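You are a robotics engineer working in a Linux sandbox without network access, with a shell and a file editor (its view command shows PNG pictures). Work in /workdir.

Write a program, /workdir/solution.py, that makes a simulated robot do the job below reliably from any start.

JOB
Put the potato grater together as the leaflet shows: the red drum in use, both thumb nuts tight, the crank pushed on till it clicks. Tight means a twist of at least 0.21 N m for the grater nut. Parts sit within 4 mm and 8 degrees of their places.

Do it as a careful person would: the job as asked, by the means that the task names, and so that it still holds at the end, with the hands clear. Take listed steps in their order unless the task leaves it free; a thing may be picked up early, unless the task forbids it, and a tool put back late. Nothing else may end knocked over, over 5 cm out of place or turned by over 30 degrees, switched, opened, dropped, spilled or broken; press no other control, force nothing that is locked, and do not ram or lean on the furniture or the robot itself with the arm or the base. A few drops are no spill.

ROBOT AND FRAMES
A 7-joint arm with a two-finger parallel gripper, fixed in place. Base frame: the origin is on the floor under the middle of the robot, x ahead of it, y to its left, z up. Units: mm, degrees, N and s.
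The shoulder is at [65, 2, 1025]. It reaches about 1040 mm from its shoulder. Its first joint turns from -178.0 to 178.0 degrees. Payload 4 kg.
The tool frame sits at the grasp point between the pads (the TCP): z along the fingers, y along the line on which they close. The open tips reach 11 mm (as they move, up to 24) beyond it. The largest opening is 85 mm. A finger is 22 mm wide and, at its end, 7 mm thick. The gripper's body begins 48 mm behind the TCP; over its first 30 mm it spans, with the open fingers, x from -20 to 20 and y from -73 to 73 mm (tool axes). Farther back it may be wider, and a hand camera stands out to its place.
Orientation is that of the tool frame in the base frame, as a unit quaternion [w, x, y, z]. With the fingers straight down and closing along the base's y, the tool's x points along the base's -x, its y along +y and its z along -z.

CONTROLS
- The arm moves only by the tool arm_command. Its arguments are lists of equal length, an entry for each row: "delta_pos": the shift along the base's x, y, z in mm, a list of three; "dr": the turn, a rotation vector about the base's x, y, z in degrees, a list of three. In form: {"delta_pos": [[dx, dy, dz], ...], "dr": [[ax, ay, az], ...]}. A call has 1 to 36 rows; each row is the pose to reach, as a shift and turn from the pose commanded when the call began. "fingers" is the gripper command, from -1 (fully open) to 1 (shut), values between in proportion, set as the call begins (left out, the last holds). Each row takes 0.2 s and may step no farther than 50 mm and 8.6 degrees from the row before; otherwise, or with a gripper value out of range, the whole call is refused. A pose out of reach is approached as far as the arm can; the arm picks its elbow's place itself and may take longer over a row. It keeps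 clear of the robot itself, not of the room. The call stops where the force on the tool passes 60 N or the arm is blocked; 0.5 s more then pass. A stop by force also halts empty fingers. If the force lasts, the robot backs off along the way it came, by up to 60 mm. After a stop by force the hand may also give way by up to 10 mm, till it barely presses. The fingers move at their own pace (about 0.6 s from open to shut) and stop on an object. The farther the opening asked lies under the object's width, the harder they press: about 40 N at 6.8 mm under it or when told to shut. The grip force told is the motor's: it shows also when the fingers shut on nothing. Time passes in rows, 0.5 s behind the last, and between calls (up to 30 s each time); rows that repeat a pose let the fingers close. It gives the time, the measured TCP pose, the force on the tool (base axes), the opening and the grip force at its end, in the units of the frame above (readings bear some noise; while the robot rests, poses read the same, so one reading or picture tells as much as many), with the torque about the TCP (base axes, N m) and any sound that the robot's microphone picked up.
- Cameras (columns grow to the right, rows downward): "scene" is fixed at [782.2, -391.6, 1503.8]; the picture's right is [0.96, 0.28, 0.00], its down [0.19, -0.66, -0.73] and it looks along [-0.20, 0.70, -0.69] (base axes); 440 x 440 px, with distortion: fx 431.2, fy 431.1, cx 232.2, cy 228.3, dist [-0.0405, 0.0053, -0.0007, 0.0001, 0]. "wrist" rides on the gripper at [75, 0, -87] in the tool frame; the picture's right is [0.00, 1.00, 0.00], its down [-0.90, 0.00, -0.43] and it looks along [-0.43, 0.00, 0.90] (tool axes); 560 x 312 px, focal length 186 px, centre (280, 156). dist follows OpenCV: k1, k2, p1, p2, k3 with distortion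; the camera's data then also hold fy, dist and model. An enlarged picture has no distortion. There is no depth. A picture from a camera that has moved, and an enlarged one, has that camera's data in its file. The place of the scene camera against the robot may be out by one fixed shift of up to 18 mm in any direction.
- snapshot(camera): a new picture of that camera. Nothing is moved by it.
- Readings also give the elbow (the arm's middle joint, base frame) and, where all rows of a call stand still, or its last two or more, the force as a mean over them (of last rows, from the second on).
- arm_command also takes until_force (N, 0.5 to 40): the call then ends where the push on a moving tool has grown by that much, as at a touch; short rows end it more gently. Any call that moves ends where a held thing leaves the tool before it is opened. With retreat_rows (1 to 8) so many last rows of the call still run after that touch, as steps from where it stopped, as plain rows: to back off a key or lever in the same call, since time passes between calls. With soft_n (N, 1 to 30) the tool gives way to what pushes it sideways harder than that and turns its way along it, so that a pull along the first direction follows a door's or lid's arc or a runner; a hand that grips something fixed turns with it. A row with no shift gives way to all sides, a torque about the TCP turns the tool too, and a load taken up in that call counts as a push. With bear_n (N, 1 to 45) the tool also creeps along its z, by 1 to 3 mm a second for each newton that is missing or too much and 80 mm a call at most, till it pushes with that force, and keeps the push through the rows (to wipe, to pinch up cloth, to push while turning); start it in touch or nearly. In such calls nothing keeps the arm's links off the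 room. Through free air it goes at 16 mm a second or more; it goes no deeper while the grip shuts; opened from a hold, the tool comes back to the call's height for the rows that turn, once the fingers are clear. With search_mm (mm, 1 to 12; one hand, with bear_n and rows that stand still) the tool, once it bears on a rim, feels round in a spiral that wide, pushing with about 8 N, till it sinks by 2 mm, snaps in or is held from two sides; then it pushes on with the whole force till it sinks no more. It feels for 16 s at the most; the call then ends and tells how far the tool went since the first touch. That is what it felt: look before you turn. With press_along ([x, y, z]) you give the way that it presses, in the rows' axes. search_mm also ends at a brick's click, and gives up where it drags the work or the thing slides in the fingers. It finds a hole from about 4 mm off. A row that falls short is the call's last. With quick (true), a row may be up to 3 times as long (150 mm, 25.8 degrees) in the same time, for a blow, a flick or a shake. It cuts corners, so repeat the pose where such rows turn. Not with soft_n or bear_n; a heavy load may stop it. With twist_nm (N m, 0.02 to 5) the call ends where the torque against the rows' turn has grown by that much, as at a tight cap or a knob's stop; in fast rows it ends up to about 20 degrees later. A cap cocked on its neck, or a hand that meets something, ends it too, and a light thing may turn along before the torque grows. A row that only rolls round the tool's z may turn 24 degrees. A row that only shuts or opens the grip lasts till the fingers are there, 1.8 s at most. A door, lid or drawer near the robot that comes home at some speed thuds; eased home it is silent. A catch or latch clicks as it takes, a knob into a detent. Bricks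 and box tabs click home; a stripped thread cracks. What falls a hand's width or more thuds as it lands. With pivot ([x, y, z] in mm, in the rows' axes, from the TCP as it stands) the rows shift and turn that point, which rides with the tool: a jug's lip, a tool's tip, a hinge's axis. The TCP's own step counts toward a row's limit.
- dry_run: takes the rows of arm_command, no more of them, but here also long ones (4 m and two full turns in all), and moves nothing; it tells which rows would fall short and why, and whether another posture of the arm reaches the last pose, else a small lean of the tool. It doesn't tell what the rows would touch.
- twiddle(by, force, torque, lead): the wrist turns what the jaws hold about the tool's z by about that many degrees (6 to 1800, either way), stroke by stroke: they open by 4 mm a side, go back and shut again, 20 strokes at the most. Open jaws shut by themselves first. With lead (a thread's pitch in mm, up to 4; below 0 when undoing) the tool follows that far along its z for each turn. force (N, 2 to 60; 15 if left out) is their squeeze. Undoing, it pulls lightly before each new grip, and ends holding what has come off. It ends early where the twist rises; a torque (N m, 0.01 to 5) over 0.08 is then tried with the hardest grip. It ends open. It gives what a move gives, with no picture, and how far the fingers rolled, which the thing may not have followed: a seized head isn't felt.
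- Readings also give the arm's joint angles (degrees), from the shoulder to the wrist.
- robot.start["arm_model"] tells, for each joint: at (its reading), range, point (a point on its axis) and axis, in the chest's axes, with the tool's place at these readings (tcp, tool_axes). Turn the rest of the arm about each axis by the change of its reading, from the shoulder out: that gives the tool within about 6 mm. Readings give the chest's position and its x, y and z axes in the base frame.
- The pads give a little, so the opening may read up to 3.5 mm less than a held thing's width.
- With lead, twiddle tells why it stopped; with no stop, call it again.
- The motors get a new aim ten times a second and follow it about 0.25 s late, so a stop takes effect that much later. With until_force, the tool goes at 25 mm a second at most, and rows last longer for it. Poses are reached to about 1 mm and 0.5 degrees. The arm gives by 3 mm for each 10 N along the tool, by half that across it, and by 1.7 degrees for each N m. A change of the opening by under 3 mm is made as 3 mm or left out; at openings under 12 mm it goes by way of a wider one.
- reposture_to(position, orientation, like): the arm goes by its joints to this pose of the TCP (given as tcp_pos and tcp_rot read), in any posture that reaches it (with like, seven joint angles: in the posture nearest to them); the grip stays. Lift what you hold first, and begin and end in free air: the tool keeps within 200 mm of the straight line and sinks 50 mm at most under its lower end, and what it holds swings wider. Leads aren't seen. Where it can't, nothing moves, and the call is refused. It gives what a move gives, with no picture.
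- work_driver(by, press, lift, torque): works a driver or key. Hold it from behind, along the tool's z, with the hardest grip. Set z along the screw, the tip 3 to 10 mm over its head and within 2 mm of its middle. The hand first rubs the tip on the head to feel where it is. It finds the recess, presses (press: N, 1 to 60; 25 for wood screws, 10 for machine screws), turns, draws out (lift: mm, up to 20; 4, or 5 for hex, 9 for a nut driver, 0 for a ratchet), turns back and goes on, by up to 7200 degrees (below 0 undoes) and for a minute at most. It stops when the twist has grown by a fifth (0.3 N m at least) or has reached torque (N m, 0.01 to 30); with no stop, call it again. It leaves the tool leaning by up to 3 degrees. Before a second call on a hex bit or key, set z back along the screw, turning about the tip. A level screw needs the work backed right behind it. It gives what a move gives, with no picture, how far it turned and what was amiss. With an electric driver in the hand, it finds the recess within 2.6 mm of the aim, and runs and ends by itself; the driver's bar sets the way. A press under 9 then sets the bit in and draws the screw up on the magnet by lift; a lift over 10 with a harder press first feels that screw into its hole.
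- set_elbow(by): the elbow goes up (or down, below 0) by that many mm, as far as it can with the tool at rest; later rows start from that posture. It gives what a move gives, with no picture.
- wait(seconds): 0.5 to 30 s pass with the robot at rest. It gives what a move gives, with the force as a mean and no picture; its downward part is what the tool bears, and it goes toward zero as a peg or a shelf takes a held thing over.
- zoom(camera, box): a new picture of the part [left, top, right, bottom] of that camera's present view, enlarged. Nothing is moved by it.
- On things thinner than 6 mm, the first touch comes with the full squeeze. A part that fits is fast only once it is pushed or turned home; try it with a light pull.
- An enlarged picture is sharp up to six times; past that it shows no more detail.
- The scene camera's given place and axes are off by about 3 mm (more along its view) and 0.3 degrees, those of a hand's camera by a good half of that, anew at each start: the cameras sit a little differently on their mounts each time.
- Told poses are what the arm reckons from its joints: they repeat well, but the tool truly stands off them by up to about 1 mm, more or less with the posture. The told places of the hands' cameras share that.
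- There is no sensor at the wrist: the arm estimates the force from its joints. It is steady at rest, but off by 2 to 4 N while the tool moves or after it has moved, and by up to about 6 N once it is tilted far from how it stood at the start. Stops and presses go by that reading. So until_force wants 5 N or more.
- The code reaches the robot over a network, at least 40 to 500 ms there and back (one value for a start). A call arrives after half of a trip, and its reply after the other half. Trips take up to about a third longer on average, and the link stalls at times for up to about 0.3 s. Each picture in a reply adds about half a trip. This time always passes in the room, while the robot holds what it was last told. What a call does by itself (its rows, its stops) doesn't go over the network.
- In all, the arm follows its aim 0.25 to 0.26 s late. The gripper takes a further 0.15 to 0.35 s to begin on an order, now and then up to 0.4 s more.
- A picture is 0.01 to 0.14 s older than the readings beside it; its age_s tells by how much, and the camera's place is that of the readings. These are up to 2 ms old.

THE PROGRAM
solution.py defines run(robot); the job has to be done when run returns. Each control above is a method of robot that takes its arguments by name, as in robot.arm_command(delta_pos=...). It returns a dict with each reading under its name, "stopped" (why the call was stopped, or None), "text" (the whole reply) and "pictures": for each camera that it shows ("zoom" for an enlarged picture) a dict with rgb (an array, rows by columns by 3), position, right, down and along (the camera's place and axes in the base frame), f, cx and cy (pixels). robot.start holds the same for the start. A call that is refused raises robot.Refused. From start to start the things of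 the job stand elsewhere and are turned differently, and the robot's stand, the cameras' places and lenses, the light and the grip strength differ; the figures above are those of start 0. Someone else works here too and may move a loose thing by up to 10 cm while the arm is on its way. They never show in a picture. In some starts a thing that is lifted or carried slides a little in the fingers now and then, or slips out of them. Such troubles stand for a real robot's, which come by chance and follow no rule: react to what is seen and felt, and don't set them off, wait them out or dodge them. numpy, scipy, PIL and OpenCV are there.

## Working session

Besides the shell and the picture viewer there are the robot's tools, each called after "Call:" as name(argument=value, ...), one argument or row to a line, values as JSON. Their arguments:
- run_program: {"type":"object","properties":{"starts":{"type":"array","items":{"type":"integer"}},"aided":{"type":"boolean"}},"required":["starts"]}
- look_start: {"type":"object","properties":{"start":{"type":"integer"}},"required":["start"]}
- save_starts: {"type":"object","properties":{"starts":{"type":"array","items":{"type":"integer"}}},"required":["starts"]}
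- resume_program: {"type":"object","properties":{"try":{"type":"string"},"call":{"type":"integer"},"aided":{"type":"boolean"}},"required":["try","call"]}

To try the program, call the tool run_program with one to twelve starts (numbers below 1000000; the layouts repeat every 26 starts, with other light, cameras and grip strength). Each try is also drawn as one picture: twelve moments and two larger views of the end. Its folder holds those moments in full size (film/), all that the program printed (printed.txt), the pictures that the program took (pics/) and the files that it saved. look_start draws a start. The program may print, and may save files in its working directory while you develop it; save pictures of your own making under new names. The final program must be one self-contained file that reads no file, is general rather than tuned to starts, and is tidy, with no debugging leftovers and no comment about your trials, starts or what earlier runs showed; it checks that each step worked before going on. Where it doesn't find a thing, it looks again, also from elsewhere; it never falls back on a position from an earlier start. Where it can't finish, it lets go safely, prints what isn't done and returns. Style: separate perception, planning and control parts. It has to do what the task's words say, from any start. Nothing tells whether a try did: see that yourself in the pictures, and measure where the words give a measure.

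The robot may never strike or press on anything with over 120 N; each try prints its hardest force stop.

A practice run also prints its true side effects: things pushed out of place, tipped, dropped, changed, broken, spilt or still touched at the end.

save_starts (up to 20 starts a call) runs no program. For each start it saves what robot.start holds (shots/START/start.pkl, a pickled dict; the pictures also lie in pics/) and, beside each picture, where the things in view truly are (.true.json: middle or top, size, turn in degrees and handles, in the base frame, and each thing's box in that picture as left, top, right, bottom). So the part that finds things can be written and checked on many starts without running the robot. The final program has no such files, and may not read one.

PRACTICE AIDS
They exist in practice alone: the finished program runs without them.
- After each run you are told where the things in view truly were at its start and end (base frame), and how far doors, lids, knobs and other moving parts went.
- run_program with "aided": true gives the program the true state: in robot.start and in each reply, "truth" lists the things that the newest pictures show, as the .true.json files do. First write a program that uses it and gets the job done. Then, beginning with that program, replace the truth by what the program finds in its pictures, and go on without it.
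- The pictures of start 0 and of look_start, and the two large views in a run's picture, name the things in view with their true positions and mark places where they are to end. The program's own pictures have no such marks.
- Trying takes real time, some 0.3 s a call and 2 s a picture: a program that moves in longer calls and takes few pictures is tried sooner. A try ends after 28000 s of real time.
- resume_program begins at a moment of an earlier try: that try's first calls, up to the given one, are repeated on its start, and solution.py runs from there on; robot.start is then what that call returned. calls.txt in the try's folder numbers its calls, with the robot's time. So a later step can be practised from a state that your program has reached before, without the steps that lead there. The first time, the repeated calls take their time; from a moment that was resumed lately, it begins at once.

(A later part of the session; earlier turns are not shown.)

```bash
cd /workdir && cat src/d_vision.py
```

```text
# ======================================================================================
# Perception
# ======================================================================================

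# Typical looks of each material, once the table top has been balanced to TABLE_TINT.
TABLE_TINT = np.array([110.0, 125.0, 100.0])
PALETTE = {
    TABLE: ((112, 127, 102), (80, 91, 72), (150, 167, 138)),
    WOOD: ((159, 122, 72), (172, 136, 87), (145, 107, 59), (95, 70, 38), (92, 62, 27), (205, 168, 116)),
    GREEN: ((63, 96, 65), (76, 107, 78), (50, 85, 55), (88, 114, 87), (12, 37, 19), (23, 47, 27), (113, 146, 112)),
    BLACK: ((46, 44, 37), (46, 49, 42), (55, 48, 37), (46, 37, 24), (24, 24, 20), (80, 83, 75)),
    WHITE: ((187, 182, 156), (186, 176, 135), (138, 126, 92), (129, 126, 103), (183, 194, 165), (235, 240, 210)),
    RED: ((138, 39, 25), (100, 36, 20), (155, 69, 56), (60, 20, 12), (165, 95, 80)),
    BLUE: ((60, 92, 140), (113, 131, 163), (83, 107, 148), (35, 59, 93), (45, 58, 78)),
    YELLOW: ((190, 146, 26), (156, 118, 17), (209, 169, 75), (190, 180, 90), (196, 154, 49), (99, 72, 14)),
    BRASS: ((122, 93, 21), (153, 118, 38), (106, 68, 17), (207, 214, 113), (110, 65, 7), (205, 178, 74),
            (70, 55, 14), (240, 240, 170), (200, 160, 40)),
    BROWN: ((61, 36, 15), (68, 44, 21), (37, 20, 6)),
}
EDGE_BINS = 8
POINTS_PER_FACT = 40  # Neighbouring edge points err alike: so many of them count as one measurement.
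FREE, FLAT, HELD = (10, 10, 10, 20, 20, 20), (10, 10, 3, 0.02, 0.02, 20), (0.5, 0.5, 2, 0.5, 1.5, 0.5)
CUBE_TURNS = Rotation.create_group("O").as_matrix()


def colour_features(rgb):
    total = rgb.sum(-1) + 30
    return np.stack([(rgb[..., 0] - rgb[..., 1]) / total / 0.022, (rgb[..., 2] - rgb[..., 1]) / total / 0.028,
                     np.log(total) / 0.4], axis=-1)


@functools.lru_cache(maxsize=None)
def likeness_table():
    """For each colour, in 64 levels a channel, how much it looks like each material (0 to 1)."""
    levels = np.arange(2.0, 256, 4)
    colours = colour_features(np.stack(np.meshgrid(levels, levels, levels, indexing="ij"), -1).reshape(-1, 3))
    misfit = np.array([cKDTree(colour_features(np.array(PALETTE[c], float))).query(colours)[0] ** 2
                       for c in sorted(PALETTE)])
    likeness = np.exp(-0.4 * (misfit - np.minimum(0.85 * misfit.min(0), 9)))
    return np.vstack([likeness, np.zeros(len(colours))]).astype(np.float32)


def greenish(rgb):
    """Which pixels may show the table top or the base, whatever the cast of the light."""
    rgb = rgb.astype(np.float32) + 1
    green = 2 * rgb[..., 1] / (rgb[..., 0] + rgb[..., 2])
    return (green > 1.07) & (rgb[..., 1] > 0.93 * rgb[..., 0]) & (rgb[..., 1] > 45)


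def stitch(tiles):
    """One picture from four enlarged quarters, listed by columns, with their exposures evened out."""
    a, b, c, d = (tile["rgb"].astype(np.float32) for tile in tiles)

    def step(p, q):
        return np.median((p.sum(-1) + 3) / (q.sum(-1) + 3))

    right = step(a[:, -1], c[:, 0])
    gains = np.array([1, step(a[-1], b[0]), right, right * step(c[-1], d[0])])
    gains /= np.exp(np.log(gains).mean())
    whole = np.hstack([np.vstack([a * gains[0], b * gains[1]]), np.vstack([c * gains[2], d * gains[3]])])
    return dict(tiles[0], rgb=whole.clip(0, 255).astype(np.uint8))


def camera_pose(picture):
    axes = np.c_[picture["right"], picture["down"], picture["along"]]
    return pose(picture["position"], Rotation.from_matrix(axes).as_matrix())


def table_bearing(picture, shoulder):
    """In which direction from the shoulder the table lies, roughly, by the scene camera."""
    rows, columns = np.nonzero(ndimage.binary_opening(greenish(cv2.blur(picture["rgb"], (3, 3))), iterations=2))
    if len(rows) < 50:
        rows, columns = np.array([picture["cy"]]), np.array([picture["cx"]])
    camera = camera_pose(picture)
    rays = np.c_[columns - picture["cx"], rows - picture["cy"], np.full(len(rows), picture["f"])] @ camera[:3, :3].T
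    points = camera[:3, 3] + rays * ((shoulder[2] - 280 - camera[2, 3]) / np.minimum(rays[:, 2:], -1e-3)) - shoulder
    near = np.linalg.norm(points[:, :2], axis=1) < 800
    bearings = np.degrees(np.arctan2(points[:, 1], points[:, 0]))[near if near.any() else slice(None)]
    return float(np.percentile(bearings, (10, 90)).mean())


class Camera:
    """What has been learnt of the wrist camera: its colour balance and how it sits on its mount."""

    def __init__(self):
        self.balance = np.ones(3)
        self.error = np.eye(4)

    def balance_on_table(self, pictures):
        pixels = np.vstack([rgb[::3, ::3][greenish(rgb[::3, ::3])] for rgb in pictures]).astype(float)
        features = colour_features(pixels)[:, :2]
        counts, rows, columns = np.histogram2d(*features.T, bins=60)
        row, column = np.unravel_index(ndimage.gaussian_filter(counts, 1.5).argmax(), counts.shape)
        common = np.linalg.norm(features - (rows[row:row + 2].mean(), columns[column:column + 2].mean()), axis=1) < 0.8
        self.balance = TABLE_TINT / np.median(pixels[common], axis=0)


class View:
    """A picture of the wrist camera, with the pose and the opening of the hand at that time."""

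    def __init__(self, picture, tool, opening, camera):
        self.rgb, self.focal = picture["rgb"], picture["f"]
        self.centre = np.array([picture["cx"] - 0.5, picture["cy"] - 0.5])
        self.height, self.width = self.rgb.shape[:2]
        self.told, self.tool, self.camera = camera_pose(picture), tool, camera
        self.hand = hand_solids(round(opening), whole=False)

    @property
    def pose(self):
        return self.told @ self.camera.error

    @property
    def eye(self):
        return self.pose[:3, 3]

    def project(self, points):
        local = apply(inverse(self.pose), points)
        depth = np.maximum(local[..., 2], 1.0)
        return local[..., :2] / depth[..., None] * self.focal + self.centre, depth

    def rays(self, pixels):
        return np.c_[(pixels - self.centre) / self.focal, np.ones(len(pixels))] @ self.pose[:3, :3].T

    def meets(self, rays, height):
        return self.eye + rays * ((height - self.eye[2]) / np.minimum(rays[:, 2], -1e-3))[:, None]

    def holds(self, pixels, margin=3):
        return ((pixels > margin) & (pixels < (self.width - 1 - margin, self.height - 1 - margin))).all(-1)

    def tones(self):
        return cv2.GaussianBlur(np.sqrt((self.rgb * self.camera.balance).astype(np.float32) + 4), (0, 0), 0.8)

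    def codes(self):
        """Each pixel's column in the likeness table."""
        levels = ((self.tones ** 2 - 4).clip(0, 255) // 4).astype(np.int32)
        return (levels[..., 0] * 64 + levels[..., 1]) * 64 + levels[..., 2]

    def likeness(self, colour):
        return likeness_table()[colour][self.codes]

    def edges(self):
        """Rows, columns and directions (radians) of the edge pixels."""
        smooth = cv2.GaussianBlur(self.tones, (0, 0), 0.8)
        dx, dy = (cv2.Sobel(smooth, cv2.CV_32F, *order) * (1000 / 8) for order in ((1, 0), (0, 1)))
        strongest = (dx * dx + dy * dy).argmax(2)[..., None]
        dx, dy = (np.take_along_axis(d, strongest, 2)[..., 0] for d in (dx, dy))
        rows, columns = np.nonzero(cv2.Canny(dx.astype(np.int16), dy.astype(np.int16), 65, 130, L2gradient=True))
        return rows, columns, np.arctan2(dy[rows, columns], dx[rows, columns]) + np.pi / 2

    def edge_distances(self):
        """For each of some directions, every pixel's distance from an edge that runs about that way."""
        rows, columns, directions = self.edges
        maps = []
        for k in range(EDGE_BINS):
            near = np.abs(np.sin(directions - np.pi * k / EDGE_BINS)) < 0.33
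            free = np.ones((self.height, self.width), np.uint8)
            free[rows[near], columns[near]] = 0
            maps.append((2 * cv2.distanceTransform(free, cv2.DIST_L2, 3)).clip(0, 255).astype(np.uint8))
        return np.array(maps).reshape(EDGE_BINS, -1)

    def paint(self, canvas, body, where, margin, lowest=-np.inf):
        """Draws the depths of a body's solids, where they are nearer than what the canvas has."""
        for hull in body.hulls:
            corners = apply(where, hull.points[hull.vertices])
            pixels, depth = self.project(corners)
            if corners[:, 2].max() < lowest or depth.min() < 15:
                continue
            pixels = pixels.clip(-9000, 9000).round().astype(np.int32)
            left, top = np.maximum(pixels.min(0) - margin, 0)
            right, bottom = np.maximum(pixels.max(0) + margin + 1, 0)
            part = canvas[top:bottom, left:right]
            if part.size:
                outline, mask = cv2.convexHull(pixels) - (left, top), np.zeros(part.shape, np.uint8)
                cv2.fillConvexPoly(mask, outline.astype(np.int32), 1)
                cv2.polylines(mask, [outline.astype(np.int32)], True, 1, 2 * margin + 1)
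                np.minimum(part, depth.mean(), out=part, where=mask > 0)

    def depths(self, things, lowest):
        """A rough depth picture of the hand and of those solids of the things that reach above a height."""
        canvas = np.full((self.height, self.width), np.inf, np.float32)
        self.paint(canvas, self.hand, self.tool, round(self.focal / 60))
        for thing in things:
            self.paint(canvas, thing.shape, thing.pose, 2, lowest)
        canvas[[0, -1]] = canvas[:, [0, -1]] = 0
        return canvas

    def shows(self, points, screens):
        """Which points are in the picture and hidden neither by the hand nor by one of the screens."""
        seen, eye = self.holds(self.project(points)[0]), self.eye
        for body, where, slack in [(self.hand, self.tool, 1.0)] + [(t.shape, t.pose, -0.3) for t in screens]:
            index = np.flatnonzero(seen)
            toward = eye - points[index]
            middle = apply(where, body.middle) - points[index]
            share = np.clip(np.sum(middle * toward, axis=1) / np.sum(toward ** 2, axis=1), 0, 1)
            near = np.linalg.norm(middle - share[:, None] * toward, axis=1) < body.radius + 2
            if near.any():
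                back = inverse(where)
                lifted = points[index[near]] + (0 if slack > 0 else 2) * unit(toward[near])
                seen[index[near]] = ~body.hides(apply(back, lifted), apply(back, eye), slack)
        return seen

    def match(self, shape, where, screens, span, slip):
        """Seeks the edges of a shape up to span mm to each side. Gives, for each edge point in sight,
        its place, the way in which moving it counts, how far it has to go (mm), the edge's strength
        (0 to 1), the size of a pixel there and the length of edge that it stands for."""
        at, along, length = shape.seen_edges(apply(inverse(where), self.eye), 400)
        at, along = apply(where, at), along @ where[:3, :3].T
        seen = self.shows(at, screens)
        at, along, length = at[seen], along[seen], length[seen]
        if len(at) < 6:
            return None
        pixels, depth = self.project(at + slip)
        run = unit(self.project(at + slip + 0.2 * along)[0] - pixels)
        normal = np.c_[-run[:, 1], run[:, 0]]
        pixel_size = depth / self.focal
        reach = max(2.5, span / np.median(pixel_size))
        pace = 0.5 if reach < 8 else 1.0
        steps = np.arange(-np.ceil(reach / pace) - 2, np.ceil(reach / pace) + 3) * pace
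        line = pixels[:, None] + normal[:, None] * steps[None, :, None]
        profile = sum(cv2.remap(self.tones, (line + k * run[:, None]).astype(np.float32), None, cv2.INTER_LINEAR,
                                borderMode=cv2.BORDER_REPLICATE) for k in (-2, 0, 2)) / 3
        slope = np.linalg.norm(profile[:, 2:] - profile[:, :-2], axis=2) / (2 * pace)
        before, here, after = slope[:, :-2], slope[:, 1:-1], slope[:, 2:]
        steps = steps[2:-2]
        merit = np.where((here >= after) & (here > before), np.sqrt(np.minimum(here, 0.8)), 0)
        best = np.arange(len(at)), (merit * np.exp(-0.8 * (steps / reach) ** 2)).argmax(1)
        bend = np.minimum(before[best] - 2 * here[best] + after[best], -1e-6)
        offset = steps[best[1]] + pace * np.clip((before[best] - after[best]) / (2 * bend), -1, 1)
        strength = np.clip((here[best] - 0.05) / 0.25, 0, 1) * (merit[best] > 0)
        sideways = -np.sum(normal * (pixels - self.centre), axis=1) / self.focal
        return at, np.c_[normal, sideways] @ self.pose[:3, :3].T, offset * pixel_size, strength, pixel_size, length

    def colour_match(self, shape, where, screens):
        """How well each seen point of the skin has its colour."""
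        at, colours = shape.seen_skin(apply(inverse(where), self.eye), 120)
        at, colours = apply(where, at[colours != STEEL]), colours[colours != STEEL]
        seen = self.shows(at, screens)
        columns, rows = self.project(at[seen])[0].round().astype(int).T
        return likeness_table()[colours[seen], self.codes[rows, columns]]


@dataclass
class Fit:
    """A pose, the shares of its edges and skin that the pictures bear out, and its edges in sight (radii a view)."""
    pose: np.ndarray
    edges: float
    colour: float
    shown: float

    @property
    def quality(self):
        return (0.65 * self.edges + 0.35 * self.colour) * min(1.0, self.shown / 2) ** 0.5

    @property
    def evidence(self):
        """For choosing between poses: edges that are there count for one, missing ones against it."""
        return max(self.edges - 0.42, 0.01) * self.shown ** 0.8 * (0.15 + self.colour)


def refine(shape, start, views, screens, span=3.0, give=FREE, frame=None, camera=None, slips=0.0):
    """Fits a shape's pose to the edges in the views. give: how far the start may be off (mm, degrees), along the
    base's axes or about a frame. Each view may slip a little, as its told pose is not exact; slips are first
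    guesses at that. With camera, the mount is fitted too."""
    where, count = start, 12 + 2 * len(views)
    frame = pose(apply(start, shape.middle)) if frame is None else frame
    pivot, ways = apply(inverse(start), frame[:3, 3]), frame[:3, :3]
    mount_give = np.array([2, 2, 2.5, 0.25, 0.25, 0.25]) if camera else np.full(6, 1e-4)
    stiffness = np.r_[give, mount_give, np.full(count - 12, 0.5 if len(views) > 1 else 1e-4)] ** -2.0
    state = np.zeros(count)
    state[12:] = np.ravel(slips)
    if camera:
        state[6:12] = np.r_[camera.error[:3, 3], rotvec(camera.error[:3, :3])]
    spans = [span * 0.65 ** k for k in range(max(2, int(np.log(span / 0.6) / 0.43)) + 1)]
    for span in spans + [spans[-1]] * 2:
        middle, rows, found = apply(where, pivot), [], []
        for k, view in enumerate(views):
            axes, own = view.pose[:3, :3], slice(12 + 2 * k, 14 + 2 * k)
            match = view.match(shape, where, screens, span, axes[:, :2] @ state[own])
            if match:
                at, way = match[:2]
                row = np.zeros((len(at), count))
                row[:, :6] = np.c_[way @ ways, np.radians(np.cross(at - middle, way) @ ways)]
                row[:, 6:12] = -np.c_[way @ axes, np.radians(np.cross(at - view.eye, way) @ axes)]
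                row[:, own] = way @ axes[:, :2]
                rows.append(row)
                found.append(np.c_[match[2:]])
        if not rows:
            return Fit(where, 0.0, 0.0, 0.0)
        rows, (offset, strength, pixel, length) = np.vstack(rows), np.vstack(found).T
        noise, step = np.hypot(0.7 * pixel, 0.15), np.zeros(count)
        for _ in range(5):
            rest = (offset - rows @ step) / np.maximum(noise, span / 3)
            weight = strength / (1 + rest ** 2) ** 2 / noise ** 2 / POINTS_PER_FACT
            step = np.linalg.solve(rows.T @ (rows * weight[:, None]) + np.diag(stiffness),
                                   rows.T @ (weight * offset) - stiffness * state)
        state += step
        where = shifted(turned(where, from_rotvec(ways @ step[3:6]), middle), ways @ step[:3])
        if camera:
            camera.error = pose(state[6:9], from_rotvec(state[9:12]))
    borne = np.sqrt(strength) * np.exp(-0.5 * ((offset - rows @ step) / (1.3 * noise)) ** 2)
    colours = np.concatenate([view.colour_match(shape, where, screens) for view in views])
    return Fit(where, borne @ length / length.sum(), colours.sum() / (len(colours) + 1),
               length.sum() / shape.radius / len(found) ** 0.7)


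class Search:
    """Seeks a kind of thing in some views by trying many poses and breeding the best of them.
    A pose is kept as a rotation and the place of the shape's middle."""

    def __init__(self, kind, views, known, table, heights):
        """heights: the least and the most that its lowest point may lie above the table."""
        self.kind, self.shape, self.views, self.known = kind, kind.shape, views, known
        self.table, self.heights, self.flat = table, heights, len(kind.rests) == 1
        self.depths = [view.depths([thing for thing in known if thing.name != "leaflet"], table + 17) for view in views]
        self.tinted = self.shape.skin_at[self.shape.skin_colour == kind.colour] - self.shape.middle
        self.random = np.random.default_rng(len(views) + len(known))

    def scores(self, rots, places, blur):
        """How well each pose fits, from 0 to 1; edges count up to blur mm off."""
        points, along, colours = self.shape.sketches
        points, split = points - self.shape.middle.astype(np.float32)[:, None], Shape.SKETCH_EDGES
        sums = np.zeros((4, len(rots)))
        for view, depths in zip(self.views, self.depths):
            pixels, depth = view.project(places)
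            index = np.flatnonzero(view.holds(pixels, -0.7 * self.shape.radius * view.focal / np.median(depth)) & (depth > 40))
            for chunk in np.array_split(index, len(index) // 2000 + 1):
                back = inverse(view.pose)
                rot, at = (back[:3, :3] @ rots[chunk]).astype(np.float32), apply(back, places[chunk]).astype(np.float32)
                side = ((at[:, None] @ rot)[:, 0] @ Shape.SIDES.T).argmin(1)
                local, run = rot @ points[side] + at[..., None], rot @ along[side]
                z = np.maximum(local[:, 2], 1)
                x, y = local[:, 0] / z, local[:, 1] / z
                column = (x * view.focal + (view.centre[0] + 0.5)).clip(0, view.width - 1).astype(np.int32)
                row = (y * view.focal + (view.centre[1] + 0.5)).clip(0, view.height - 1).astype(np.int32)
                pixel = row * view.width + column
                seen = depths.ravel()[pixel] > z - 8
                angle = np.arctan2(run[:, 1] - y[:, :split] * run[:, 2], run[:, 0] - x[:, :split] * run[:, 2])
                bins = (angle * (EDGE_BINS / np.pi) + (EDGE_BINS + 0.5)).astype(np.int32) % EDGE_BINS
                reach = 2 * (blur * view.focal / z[:, :split] + 1)
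                edges = np.maximum(1 - view.edge_distances[bins, pixel[:, :split]] / reach, 0)
                tinted = seen[:, split:] & (colours[side] != STEEL)
                likeness = likeness_table()[colours[side], view.codes.ravel()[pixel[:, split:]]]
                sums[:, chunk] += ((edges * seen[:, :split]).sum(1), seen[:, :split].sum(1),
                                   (likeness * tinted).sum(1), tinted.sum(1))
        return sums[0] / (sums[1] + 0.4 * split) * (0.3 + 0.7 * sums[2] / (sums[3] + 2))

    def orientations(self, count):
        """Random orientations: most of them near the ways in which it can rest, the first way most often."""
        rests = np.array([turn_between(up, Z) for up in self.kind.rests])
        pick = self.random.integers(0, len(rests), count) * (self.random.random(count) < 0.6)
        lean = self.random.normal(size=(count, 3)) * self.random.choice((0, 0, 8, 15, 30), (count, 1)) * (not self.flat)
        yaw = np.outer(self.random.uniform(0, 360, count), Z)
        return (Rotation.from_rotvec(lean, degrees=True) * Rotation.from_rotvec(yaw, degrees=True)).as_matrix() @ rests[pick]

    def settle(self, rots, places):
        """Keeps the poses within the heights."""
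        under = (rots[:, 2] @ (self.shape.corners - self.shape.middle).T).min(1)
        places[:, 2] = np.clip(places[:, 2], *(self.table + height - under for height in self.heights))
        return rots, places

    def seeds(self, count, allowed):
        """Poses that put a bit of its skin on a pixel of its colour, beside an edge that no known thing explains."""
        rots, places = [], []
        for view in self.views:
            free = np.isinf(view.depths(self.known, self.table + 17))
            edgy = view.edge_distances.min(0).reshape(free.shape) < 2 * (2 + view.focal / 150)
            votes = np.cumsum((view.likeness(self.kind.colour) ** 2 * (free & edgy)).ravel(), dtype=float)
            if votes[-1] < 20:
                continue
            pixel = np.searchsorted(votes, self.random.uniform(0, votes[-1], 6 * count // len(self.views)))
            rays = view.rays(np.c_[pixel % view.width, pixel // view.width])
            rays = rays[allowed(view.meets(rays, self.table + 20))][:count // len(self.views)]
            n = len(rays)
            if n < 20:
                continue
            rot = self.orientations(n)
            spot = (rot @ self.tinted[self.random.integers(0, len(self.tinted), n), :, None])[..., 0]
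            under = (rot[:, 2] @ (self.shape.corners - self.shape.middle).T).min(1)
            floor = self.random.choice((0, BOARD_TOP), n) * (not self.flat)
            floor = np.where(self.random.random(n) < 0.6, floor, self.random.uniform(*self.heights, n))
            place = view.meets(rays, self.table + floor - under + spot[:, 2]) - spot
            near = allowed(place) & (np.linalg.norm(place - view.eye, axis=1) < 900)
            rots.append(rot[near])
            places.append(place[near])
        return np.vstack(rots + [np.zeros((0, 3, 3))]), np.vstack(places + [np.zeros((0, 3))])

    def seeds_about(self, guess, spread, count):
        """Poses around a guess."""
        rots = np.where(self.random.random((count, 1, 1)) < 0.5, guess[:3, :3], self.orientations(count))
        return self.vary(rots, np.tile(apply(guess, self.shape.middle), (count, 1)), spread)

    def look_alikes(self, rots, places):
        """The poses turned by all quarter turns about the middle of their coloured part; a board's also slid along."""
        turns = CUBE_TURNS[CUBE_TURNS[:, 2, 2] > 0.9] if self.flat else CUBE_TURNS
        pivot = (self.tinted.min(0) + self.tinted.max(0)) / 2
        others = (rots[:, None] @ turns).reshape(-1, 3, 3)
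        moved = np.repeat(places + rots @ pivot, len(turns), axis=0) - others @ pivot
        for along in np.arange(-200, 201, 10) if self.flat else ():
            others, moved = np.vstack([others, rots]), np.vstack([moved, places + along * rots[..., 0]])
        return self.settle(others, moved)

    def vary(self, rots, places, size):
        count = len(rots)
        scale = size * self.random.choice((0.35, 1.0), (count, 1))
        spin = self.random.normal(size=(count, 3)) * scale * np.degrees(1.3 / self.shape.radius)
        shift = self.random.normal(size=(count, 3)) * scale * (1, 1, 0.6)
        spin[:, :2] *= (self.random.random((count, 1)) < 0.6) & (not self.flat)
        return self.settle(Rotation.from_rotvec(spin, degrees=True).as_matrix() @ rots, places + shift)

    def distinct(self, rots, places, scores, count, per_cell):
        """The best poses, but only so many for one place and one way up."""
        order = np.argsort(-scores)[:40 * count]
        cell = max(20, self.shape.radius / 2)
        up = np.round(rots[order, 2] * 1.2)
        up = np.c_[np.abs(up[:, :2]) * bool(self.kind.spin), up[:, 2]] if self.kind.spin != 1 else np.round(rots[order, 0] * 1.2)
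        taken, keep = {}, []
        for index, key in zip(order, map(tuple, np.c_[np.round(places[order, :2] / cell), up])):
            taken[key] = taken.get(key, 0) + 1
            if taken[key] <= per_cell:
                keep.append(index)
        return rots[keep[:count]], places[keep[:count]], scores[keep[:count]]

    def breed(self, rots, places):
        blur = np.clip(self.shape.radius / 7, 3.5, 14)
        scores = self.scores(rots, places, blur)
        rounds = ((240, 6, 16), (160, 5, 20), (100, 4, 24), (70, 3, 30), (50, 2, 40), (36, 2, 50), (24, 1, 60), (16, 1, 60))
        for number, (count, per_cell, brood) in enumerate(rounds):
            rots, places, _ = self.distinct(rots, places, scores, count, per_cell)
            if number in (3, 6):
                alike = self.look_alikes(rots[:2], places[:2])
                rots, places = np.vstack([rots, alike[0]]), np.vstack([places, alike[1]])
            count = len(rots)
            young = self.vary(np.repeat(rots, brood, axis=0), np.repeat(places, brood, axis=0), 0.7 * blur)
            young[0][::brood], young[1][::brood] = rots, places
            blur = max(0.82 * blur, 1.5)
            scores = self.scores(*young, blur)
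            best = scores.reshape(count, brood).argmax(1) + np.arange(count) * brood
            rots, places, scores = young[0][best], young[1][best], scores[best]
        return self.distinct(rots, places, scores, 8, 1)

    def slip(self, where):
        """The shift along the picture's axes, up to 12 mm, at which a pose fits the first view best."""
        slips = np.array(list(itertools.product(np.arange(-12, 12.5), repeat=2)))
        places = apply(where, self.shape.middle) + slips @ self.views[0].pose[:3, :2].T
        rots = np.tile(where[:3, :3], (len(slips), 1, 1))
        return slips[(self.scores(rots, places, 1.5) + self.scores(rots, places, 4)).argmax()]

    def slides(self, where, pinch):
        """The likeliest poses of a held thing that has slid along the z of its pinch, or swung about the y."""
        count, axes, middle = 4000, pinch[:3, :3], apply(where, self.shape.middle) - pinch[:3, 3]
        swing = self.random.normal(size=count) * self.random.choice((0, 3, 10, 30), count)
        turns = Rotation.from_rotvec(np.outer(swing, axes[:, 1]), degrees=True).as_matrix()
        shift = np.c_[self.random.normal(size=count) * self.random.choice((0.5, 3), count), np.zeros(count),
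                      self.random.uniform(-20, 40, count)]
        rots, places = turns @ where[:3, :3], pinch[:3, 3] + turns @ middle + shift @ axes.T
        scores, poses = self.scores(rots, places, 2.5), []
        for _ in range(5):
            best = scores.argmax()
            poses.append(pose(places[best] - rots[best] @ self.shape.middle, rots[best]))
            scores[(np.abs(shift[:, 2] - shift[best, 2]) < 4) & (np.abs(swing - swing[best]) < 6)] = -1
        return poses

    def plausible(self, where):
        """Whether it could rest there: on the table or on a known thing, and not inside one."""
        shape, middle = self.shape, apply(where, self.shape.middle)
        skin = shape.skin_at[:400]
        core = skin - 0.9 * shape.skin_normal[:400]
        gap = apply(where, shape.corners)[:, 2].min() - self.table
        for thing in self.known:
            if np.linalg.norm(thing.middle - middle) < thing.shape.radius + shape.radius + 5:
                relative = inverse(thing.pose) @ where
                deep, shared = thing.shape.fills(apply(relative, skin), 3.5), thing.shape.fills(apply(relative, core), 0)
                if deep.mean() > 0.04 or shared.mean() > 0.4:
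                    return False
                gap = min(gap, thing.shape.gap(apply(relative, np.vstack([skin, shape.wire]))).min())
        return gap < 5

    def merit(self, fit):
        return fit.evidence * (1 + 0.08 * (fit.pose[2, :3] @ self.kind.rests[0] > 0.8))

    def polish(self, rots, places):
        """The fits that come of some poses, the best first."""
        return sorted((refine(self.shape, pose(at - rot @ self.shape.middle, rot), self.views, self.known, 2.5,
                              FLAT if self.flat else FREE) for rot, at in zip(rots, places)), key=self.merit, reverse=True)

    def best(self, rots, places):
        """The best fit that comes of some seeds, or None."""
        if not len(rots):
            return None
        rots, places, scores = self.breed(rots, places)
        fits = self.polish(rots[scores > 0.6 * scores[0]], places)
        rots, places = self.look_alikes(fits[0].pose[None, :3, :3], apply(fits[0].pose, self.shape.middle)[None])
        rots, places, _ = self.distinct(rots, places, self.scores(rots, places, 3), 4, 1)
        fits = sorted(fits + self.polish(rots, places), key=self.merit, reverse=True)
        return next((fit for fit in fits if self.plausible(fit.pose)), None)
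```

```bash
cd /workdir && cat src/e_scene.py src/g_arm.py
```

```text
class Scene:
    """What is known of the table and of the things on it."""

    FOUND = 0.56
    ON_TOP, ANYWHERE = (-3, DECK + 3), (-3, 200)

    def __init__(self):
        self.camera = Camera()
        self.table, self.rim = None, None
        self.things = [Thing(name, kind) for name, kind in make_kinds().items()
                       for _ in range(2 if name in ("plate", "block", "nut") else 1)]
        self.base = self.things[0]
        self.fitted = {}

    def named(self, name):
        return [thing for thing in self.things if thing.name == name]

    def others(self, *left_out):
        return [thing for thing in self.things if thing.pose is not None and thing not in left_out]

    def loose_parts(self, *left_out):
        return [thing for thing in self.others(*left_out, *self.fitted.values()) if thing.kind.grips]

    def inside_rim(self, points):
        """How far the points lie within the table's rim."""
        return -(points[:, :2] @ self.rim[:, :2].T + self.rim[:, 2]).max(1)

    def find_table(self, views):
        """Finds the table's rim; its height, if not yet known, is that at which the views agree best on its colour."""
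        middle = np.mean([view.eye[:2] for view in views], axis=0)
        axis = np.arange(-900, 900, 8.0)
        cells = np.stack(np.meshgrid(middle[0] + axis, middle[1] + axis, indexing="ij"), -1).reshape(-1, 2)
        maps = [np.where(np.isinf(view.depths([], 0)), cv2.blur(view.likeness(TABLE), (5, 5)), np.nan) for view in views]

        def from_above(height):
            layers = []
            for view, likeness in zip(views, maps):
                pixels, depth = view.project(np.c_[cells, np.full(len(cells), height)])
                columns, rows = pixels.clip(0, (view.width - 1, view.height - 1)).astype(int).T
                layers.append(np.where(depth < 800, likeness[rows, columns], np.nan))
            seen = ~np.isnan(layers)
            layers, count = np.nan_to_num(layers), seen.sum(0)
            mean = layers.sum(0) / np.maximum(count, 1)
            return mean, np.sum(seen * (layers - mean) ** 2) / np.sum(layers[:, count > 1])

        if self.base.pose is None:
            self.table = min(views[0].eye[2] - np.arange(280, 600, 10.0), key=lambda height: from_above(height)[1])
        top = ndimage.binary_opening((from_above(self.table)[0] > 0.6).reshape(len(axis), -1), iterations=2)
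        labels, _ = ndimage.label(ndimage.binary_dilation(top, iterations=8))
        sizes = np.bincount(labels[top])
        self.rim = ConvexHull(cells[(top & (sizes[labels] > 0.15 * sizes.max())).ravel()]).equations

    def put(self, thing, where):
        """Notes a thing's pose; what is fitted to the base moves with it."""
        if thing is self.base and thing.pose is not None:
            for part in self.fitted.values():
                part.pose = where @ inverse(thing.pose) @ part.pose
        if not thing.kind.spin:
            level = np.cross(Z, where[:3, 2]) if abs(where[2, 2]) < 0.999 else self.base.pose[:3, 0]
            across = unit(np.cross(where[:3, 2], level))
            where = pose(where[:3, 3], np.c_[np.cross(across, where[:3, 2]), across, where[:3, 2]])
        thing.pose = where

    def accept(self, thing, fit):
        good = fit is not None and fit.quality > self.FOUND
        if good:
            self.put(thing, fit.pose)
        return good

    def search(self, thing, views, heights):
        return Search(thing.kind, views, self.others(thing), self.table, heights)

    def find(self, thing, views, heights=ON_TOP, beyond_rim=20):
        """Seeks a thing all over the views."""
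        search = self.search(thing, views, (-3, 3) if len(thing.kind.rests) == 1 else heights)
        beyond_rim += 100 * (thing.kind.colour in (RED, BLUE, YELLOW))
        return self.accept(thing, search.best(*search.seeds(40000, lambda at: self.inside_rim(at) > -beyond_rim)))

    def find_near(self, thing, views, guess, spread=6.0):
        """Seeks a thing about a guess, in any orientation."""
        lowest = apply(guess, thing.shape.corners)[:, 2].min() - self.table
        search = self.search(thing, views, (-3, lowest + 30 if thing.kind.grips else 3))
        return self.accept(thing, search.best(*search.seeds_about(guess, spread, 4000)))

    def find_on_shaft(self, crank, views, seat):
        """Seeks the crank on its shaft, turned any way."""
        search = self.search(crank, views, self.ANYWHERE)
        starts = np.array([seat.pose @ pose(along * Z, turn(Z, angle)) for angle in range(0, 360, 2) for along in range(-6, 7, 2)])
        rots, places = starts[:, :3, :3], starts[:, :3, :3] @ crank.shape.middle + starts[:, :3, 3]
        frame = pose(seat.pose[:3, 3], seat.pose[:3, :3])
        fits = [refine(crank.shape, starts[k], views, self.others(crank), 2, (1, 1, 4, 1.5, 1.5, 10), frame)
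                for k in np.argsort(-search.scores(rots, places, 3))[:8]]
        return self.accept(crank, max(fits, key=lambda fit: fit.evidence))

    def fit(self, thing, views, span=3.0, give=None):
        give = give or (FLAT if thing.tilt < 0.3 or not thing.kind.grips else FREE)
        return refine(thing.shape, thing.pose, views, self.others(thing), span, give)

    def square_up(self, thing, views):
        """Takes a thing that stands or lies nearly square as quite square, unless the views speak against that."""
        if thing.tilt < 7:
            square = turned(thing.pose, turn_between(thing.pose[:3, :3] @ thing.rest, Z), thing.middle)
            fit = refine(thing.shape, square, views, self.others(thing), 2, FLAT)
            if fit.edges > self.fit(thing, views, 2, FREE).edges - 0.035:
                self.put(thing, fit.pose)

    def fit_held(self, thing, gripped, view):
        """Fits a thing between the pads, which leave it little freedom but to slide down and to swing.
        Gives the fit, and whether the thing has slid from where it was gripped."""
        across = view.tool[:3, 1]
        side = unit(np.cross(across, -Z))
        pinch = pose(view.tool[:3, 3], np.c_[side, across, np.cross(side, across)])

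        def fit(start):
            return refine(thing.shape, start, [view], self.others(), 2, HELD, pinch)

        still = fit(gripped)
        search = Search(thing.kind, [view], self.others(), self.table, self.ANYWHERE)
        slid = max(map(fit, search.slides(gripped, pinch)), key=lambda other: other.evidence)
        mm, degrees = thing.kind.apart(slid.pose, still.pose)
        moved = (mm > 1.5 or degrees > 3.5) and slid.evidence > 1.3 * still.evidence and slid.quality > 0.55
        return (slid, True) if moved else (still, False)

    def find_base(self, views):
        search = self.search(self.base, views, (-20, 15))
        found = self.accept(self.base, search.best(*search.seeds(40000, lambda at: self.inside_rim(at) > 0)))
        if found:
            self.table = self.base.pose[2, 3]
        return found

    def calibrate(self, views):
        """Learns how the camera sits, and the table's height, from views of the base from several sides."""
        base = self.base
        for span in (2.5, 2):
            slips = [self.search(base, [view], self.ON_TOP).slip(base.pose) for view in views]
            base.pose = refine(base.shape, base.pose, views, self.others(base), span, (10, 10, 10, 0.02, 0.02, 5),
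                               camera=self.camera, slips=slips).pose
        self.table = base.pose[2, 3]

    def find_missing(self, views, heights=ON_TOP):
        for thing in self.things:
            if thing.pose is None:
                self.find(thing, views, heights)

    def review(self, views, *left_out):
        """Checks the loose things that the views show well, and gives those that are not where they were."""
        gone = []
        for thing in self.others(self.base, *left_out, *self.fitted.values()):
            spots = apply(thing.pose, thing.shape.skin_at[:60])
            if thing.name == "leaflet" or max(view.shows(spots, self.others(thing)).mean() for view in views) < 0.5:
                continue
            fit = self.fit(thing, views, give=(3, 3, 2, 0.1, 0.1, 3) if len(thing.kind.rests) == 1 else (3, 3, 3, 5, 5, 5))
            if not self.accept(thing, fit) and fit.quality < 0.5 and fit.shown > 3:
                gone.append(thing)
        return gone

    def find_again(self, things, views):
        """Seeks things that have gone. Those that are not found are left where they were, to be kept clear of."""
        places = [thing.pose for thing in things]
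        for thing in things:
            thing.pose = None
        found = [thing for thing in things if self.find(thing, views) or self.find(thing, views, self.ANYWHERE)]
        for thing, place in zip(things, places):
            if thing not in found:
                thing.pose = place
        return found

    def clearance(self, body, where, things, enough):
        """How near a body comes to the table and to the things, up to enough."""
        vertices = apply(where, body.vertices)
        least, back = min(enough, vertices[:, 2].min() - self.table), inverse(where)
        for thing in things:
            shape, relative = thing.shape, back @ thing.pose
            if least < -3 or body.gap(apply(relative, shape.middle)[None])[0] > shape.radius + least:
                continue
            for one, points in ((body, apply(relative, shape.wire)), (shape, apply(inverse(relative), body.vertices))):
                margin = max(least, 0)
                points = points[((points > one.low - margin) & (points < one.high + margin)).all(1)]
                if len(points):
                    least = min(least, one.gap(points).min())
        return float(least)
# ======================================================================================
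# Control
# ======================================================================================

class Setback(Exception):
    """A step did not go as planned; it can be tried again after a new look."""


class SeatGone(Setback):
    """The base or board that a thing is to go on is not where it was."""


class Arm:
    """The robot's calls, in terms of tool poses."""

    def __init__(self, robot, start):
        self.robot, self.clicks = robot, 0
        self.note(start)
        picture = start["pictures"]["wrist"]
        self.mount = inverse(self.tool) @ camera_pose(picture)
        self.focal, self.centre = picture["f"], np.array([picture["cx"], picture["cy"]])
        self.frame = np.array(picture["rgb"].shape[1::-1], float)

    def note(self, reply):
        self.reply, self.opening = reply, float(np.clip(reply["width"], 0, 85))
        self.tool = pose(reply["tcp_pos"], Rotation.from_quat(np.roll(reply["tcp_rot"], -1)).as_matrix())
        self.clicks += any(line.startswith("heard") and ("snap" in line or "click" in line) for line in reply["text"].splitlines())
        return reply["stopped"]

    def call(self, name, **arguments):
        """Makes a call and gives why it was stopped, if it was."""
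        try:
            return self.note(getattr(self.robot, name)(**arguments))
        except self.robot.Refused as refusal:
            raise Setback(f"{name} was refused: {refusal}") from refusal

    def follow(self, tools, **options):
        rows = [self.tool]
        for tool in tools:
            rows += straight(rows[-1], tool, 48, 8.4)
        for part in np.array_split(np.array(rows[1:]), (len(rows) - 2) // 34 + 1):
            stopped = self.call("arm_command", delta_pos=(part[:, :3, 3] - self.tool[:3, 3]).tolist(),
                                dr=[rotvec(row[:3, :3] @ self.tool[:3, :3].T).tolist() for row in part], **options)
            if stopped:
                return stopped
        return None

    def line(self, tool, pace=20.0, **options):
        return self.follow(straight(self.tool, tool, pace, pace / 4) + [tool], **options)

    def roll(self, degrees):
        """Turns the tool about its own z."""
        angles = np.linspace(0, degrees, int(abs(degrees) / 20) + 2)[1:]
        for part in np.array_split(angles, len(angles) // 8 + 1):
            steps = np.outer(part - part[0] + angles[0], self.tool[:3, 2])
            self.call("arm_command", delta_pos=np.zeros_like(steps).tolist(), dr=steps.tolist())

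    def distance(self, tool):
        return float(np.linalg.norm(self.tool[:3, 3] - tool[:3, 3]))

    def stay(self, rows=1, **options):
        return self.call("arm_command", delta_pos=[[0, 0, 0]] * rows, dr=[[0, 0, 0]] * rows, **options)

    def open_to(self, width):
        self.stay(fingers=float(np.clip(1 - width / 42.5, -1, 1)))

    def enlarged(self, corner, size):
        corner = np.clip(corner, 0, self.frame - size)
        reply = self.robot.zoom(camera="wrist", box=[*corner.tolist(), *(corner + size).tolist()])
        return reply["pictures"]["zoom"]

    def picture_of(self, points):
        """An enlarged picture that holds the points."""
        local = apply(inverse(self.tool @ self.mount), points)
        pixels = np.clip(local[:, :2] / np.maximum(local[:, 2:], 20) * self.focal + self.centre, 0, self.frame)
        size = self.frame * np.clip(((pixels.max(0) - pixels.min(0)) / self.frame).max(), 1 / 6, 1)
        return self.enlarged((pixels.min(0) + pixels.max(0) - size) / 2, size)

    def wide_picture(self):
        """A sharp picture of all that the camera sees beyond the fingers."""
        size = self.frame * 3 / 8
        return stitch([self.enlarged(np.array([left, top]), size)
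                       for left in (self.frame[0] / 2 - size[0], self.frame[0] / 2) for top in (0, size[1])])
```

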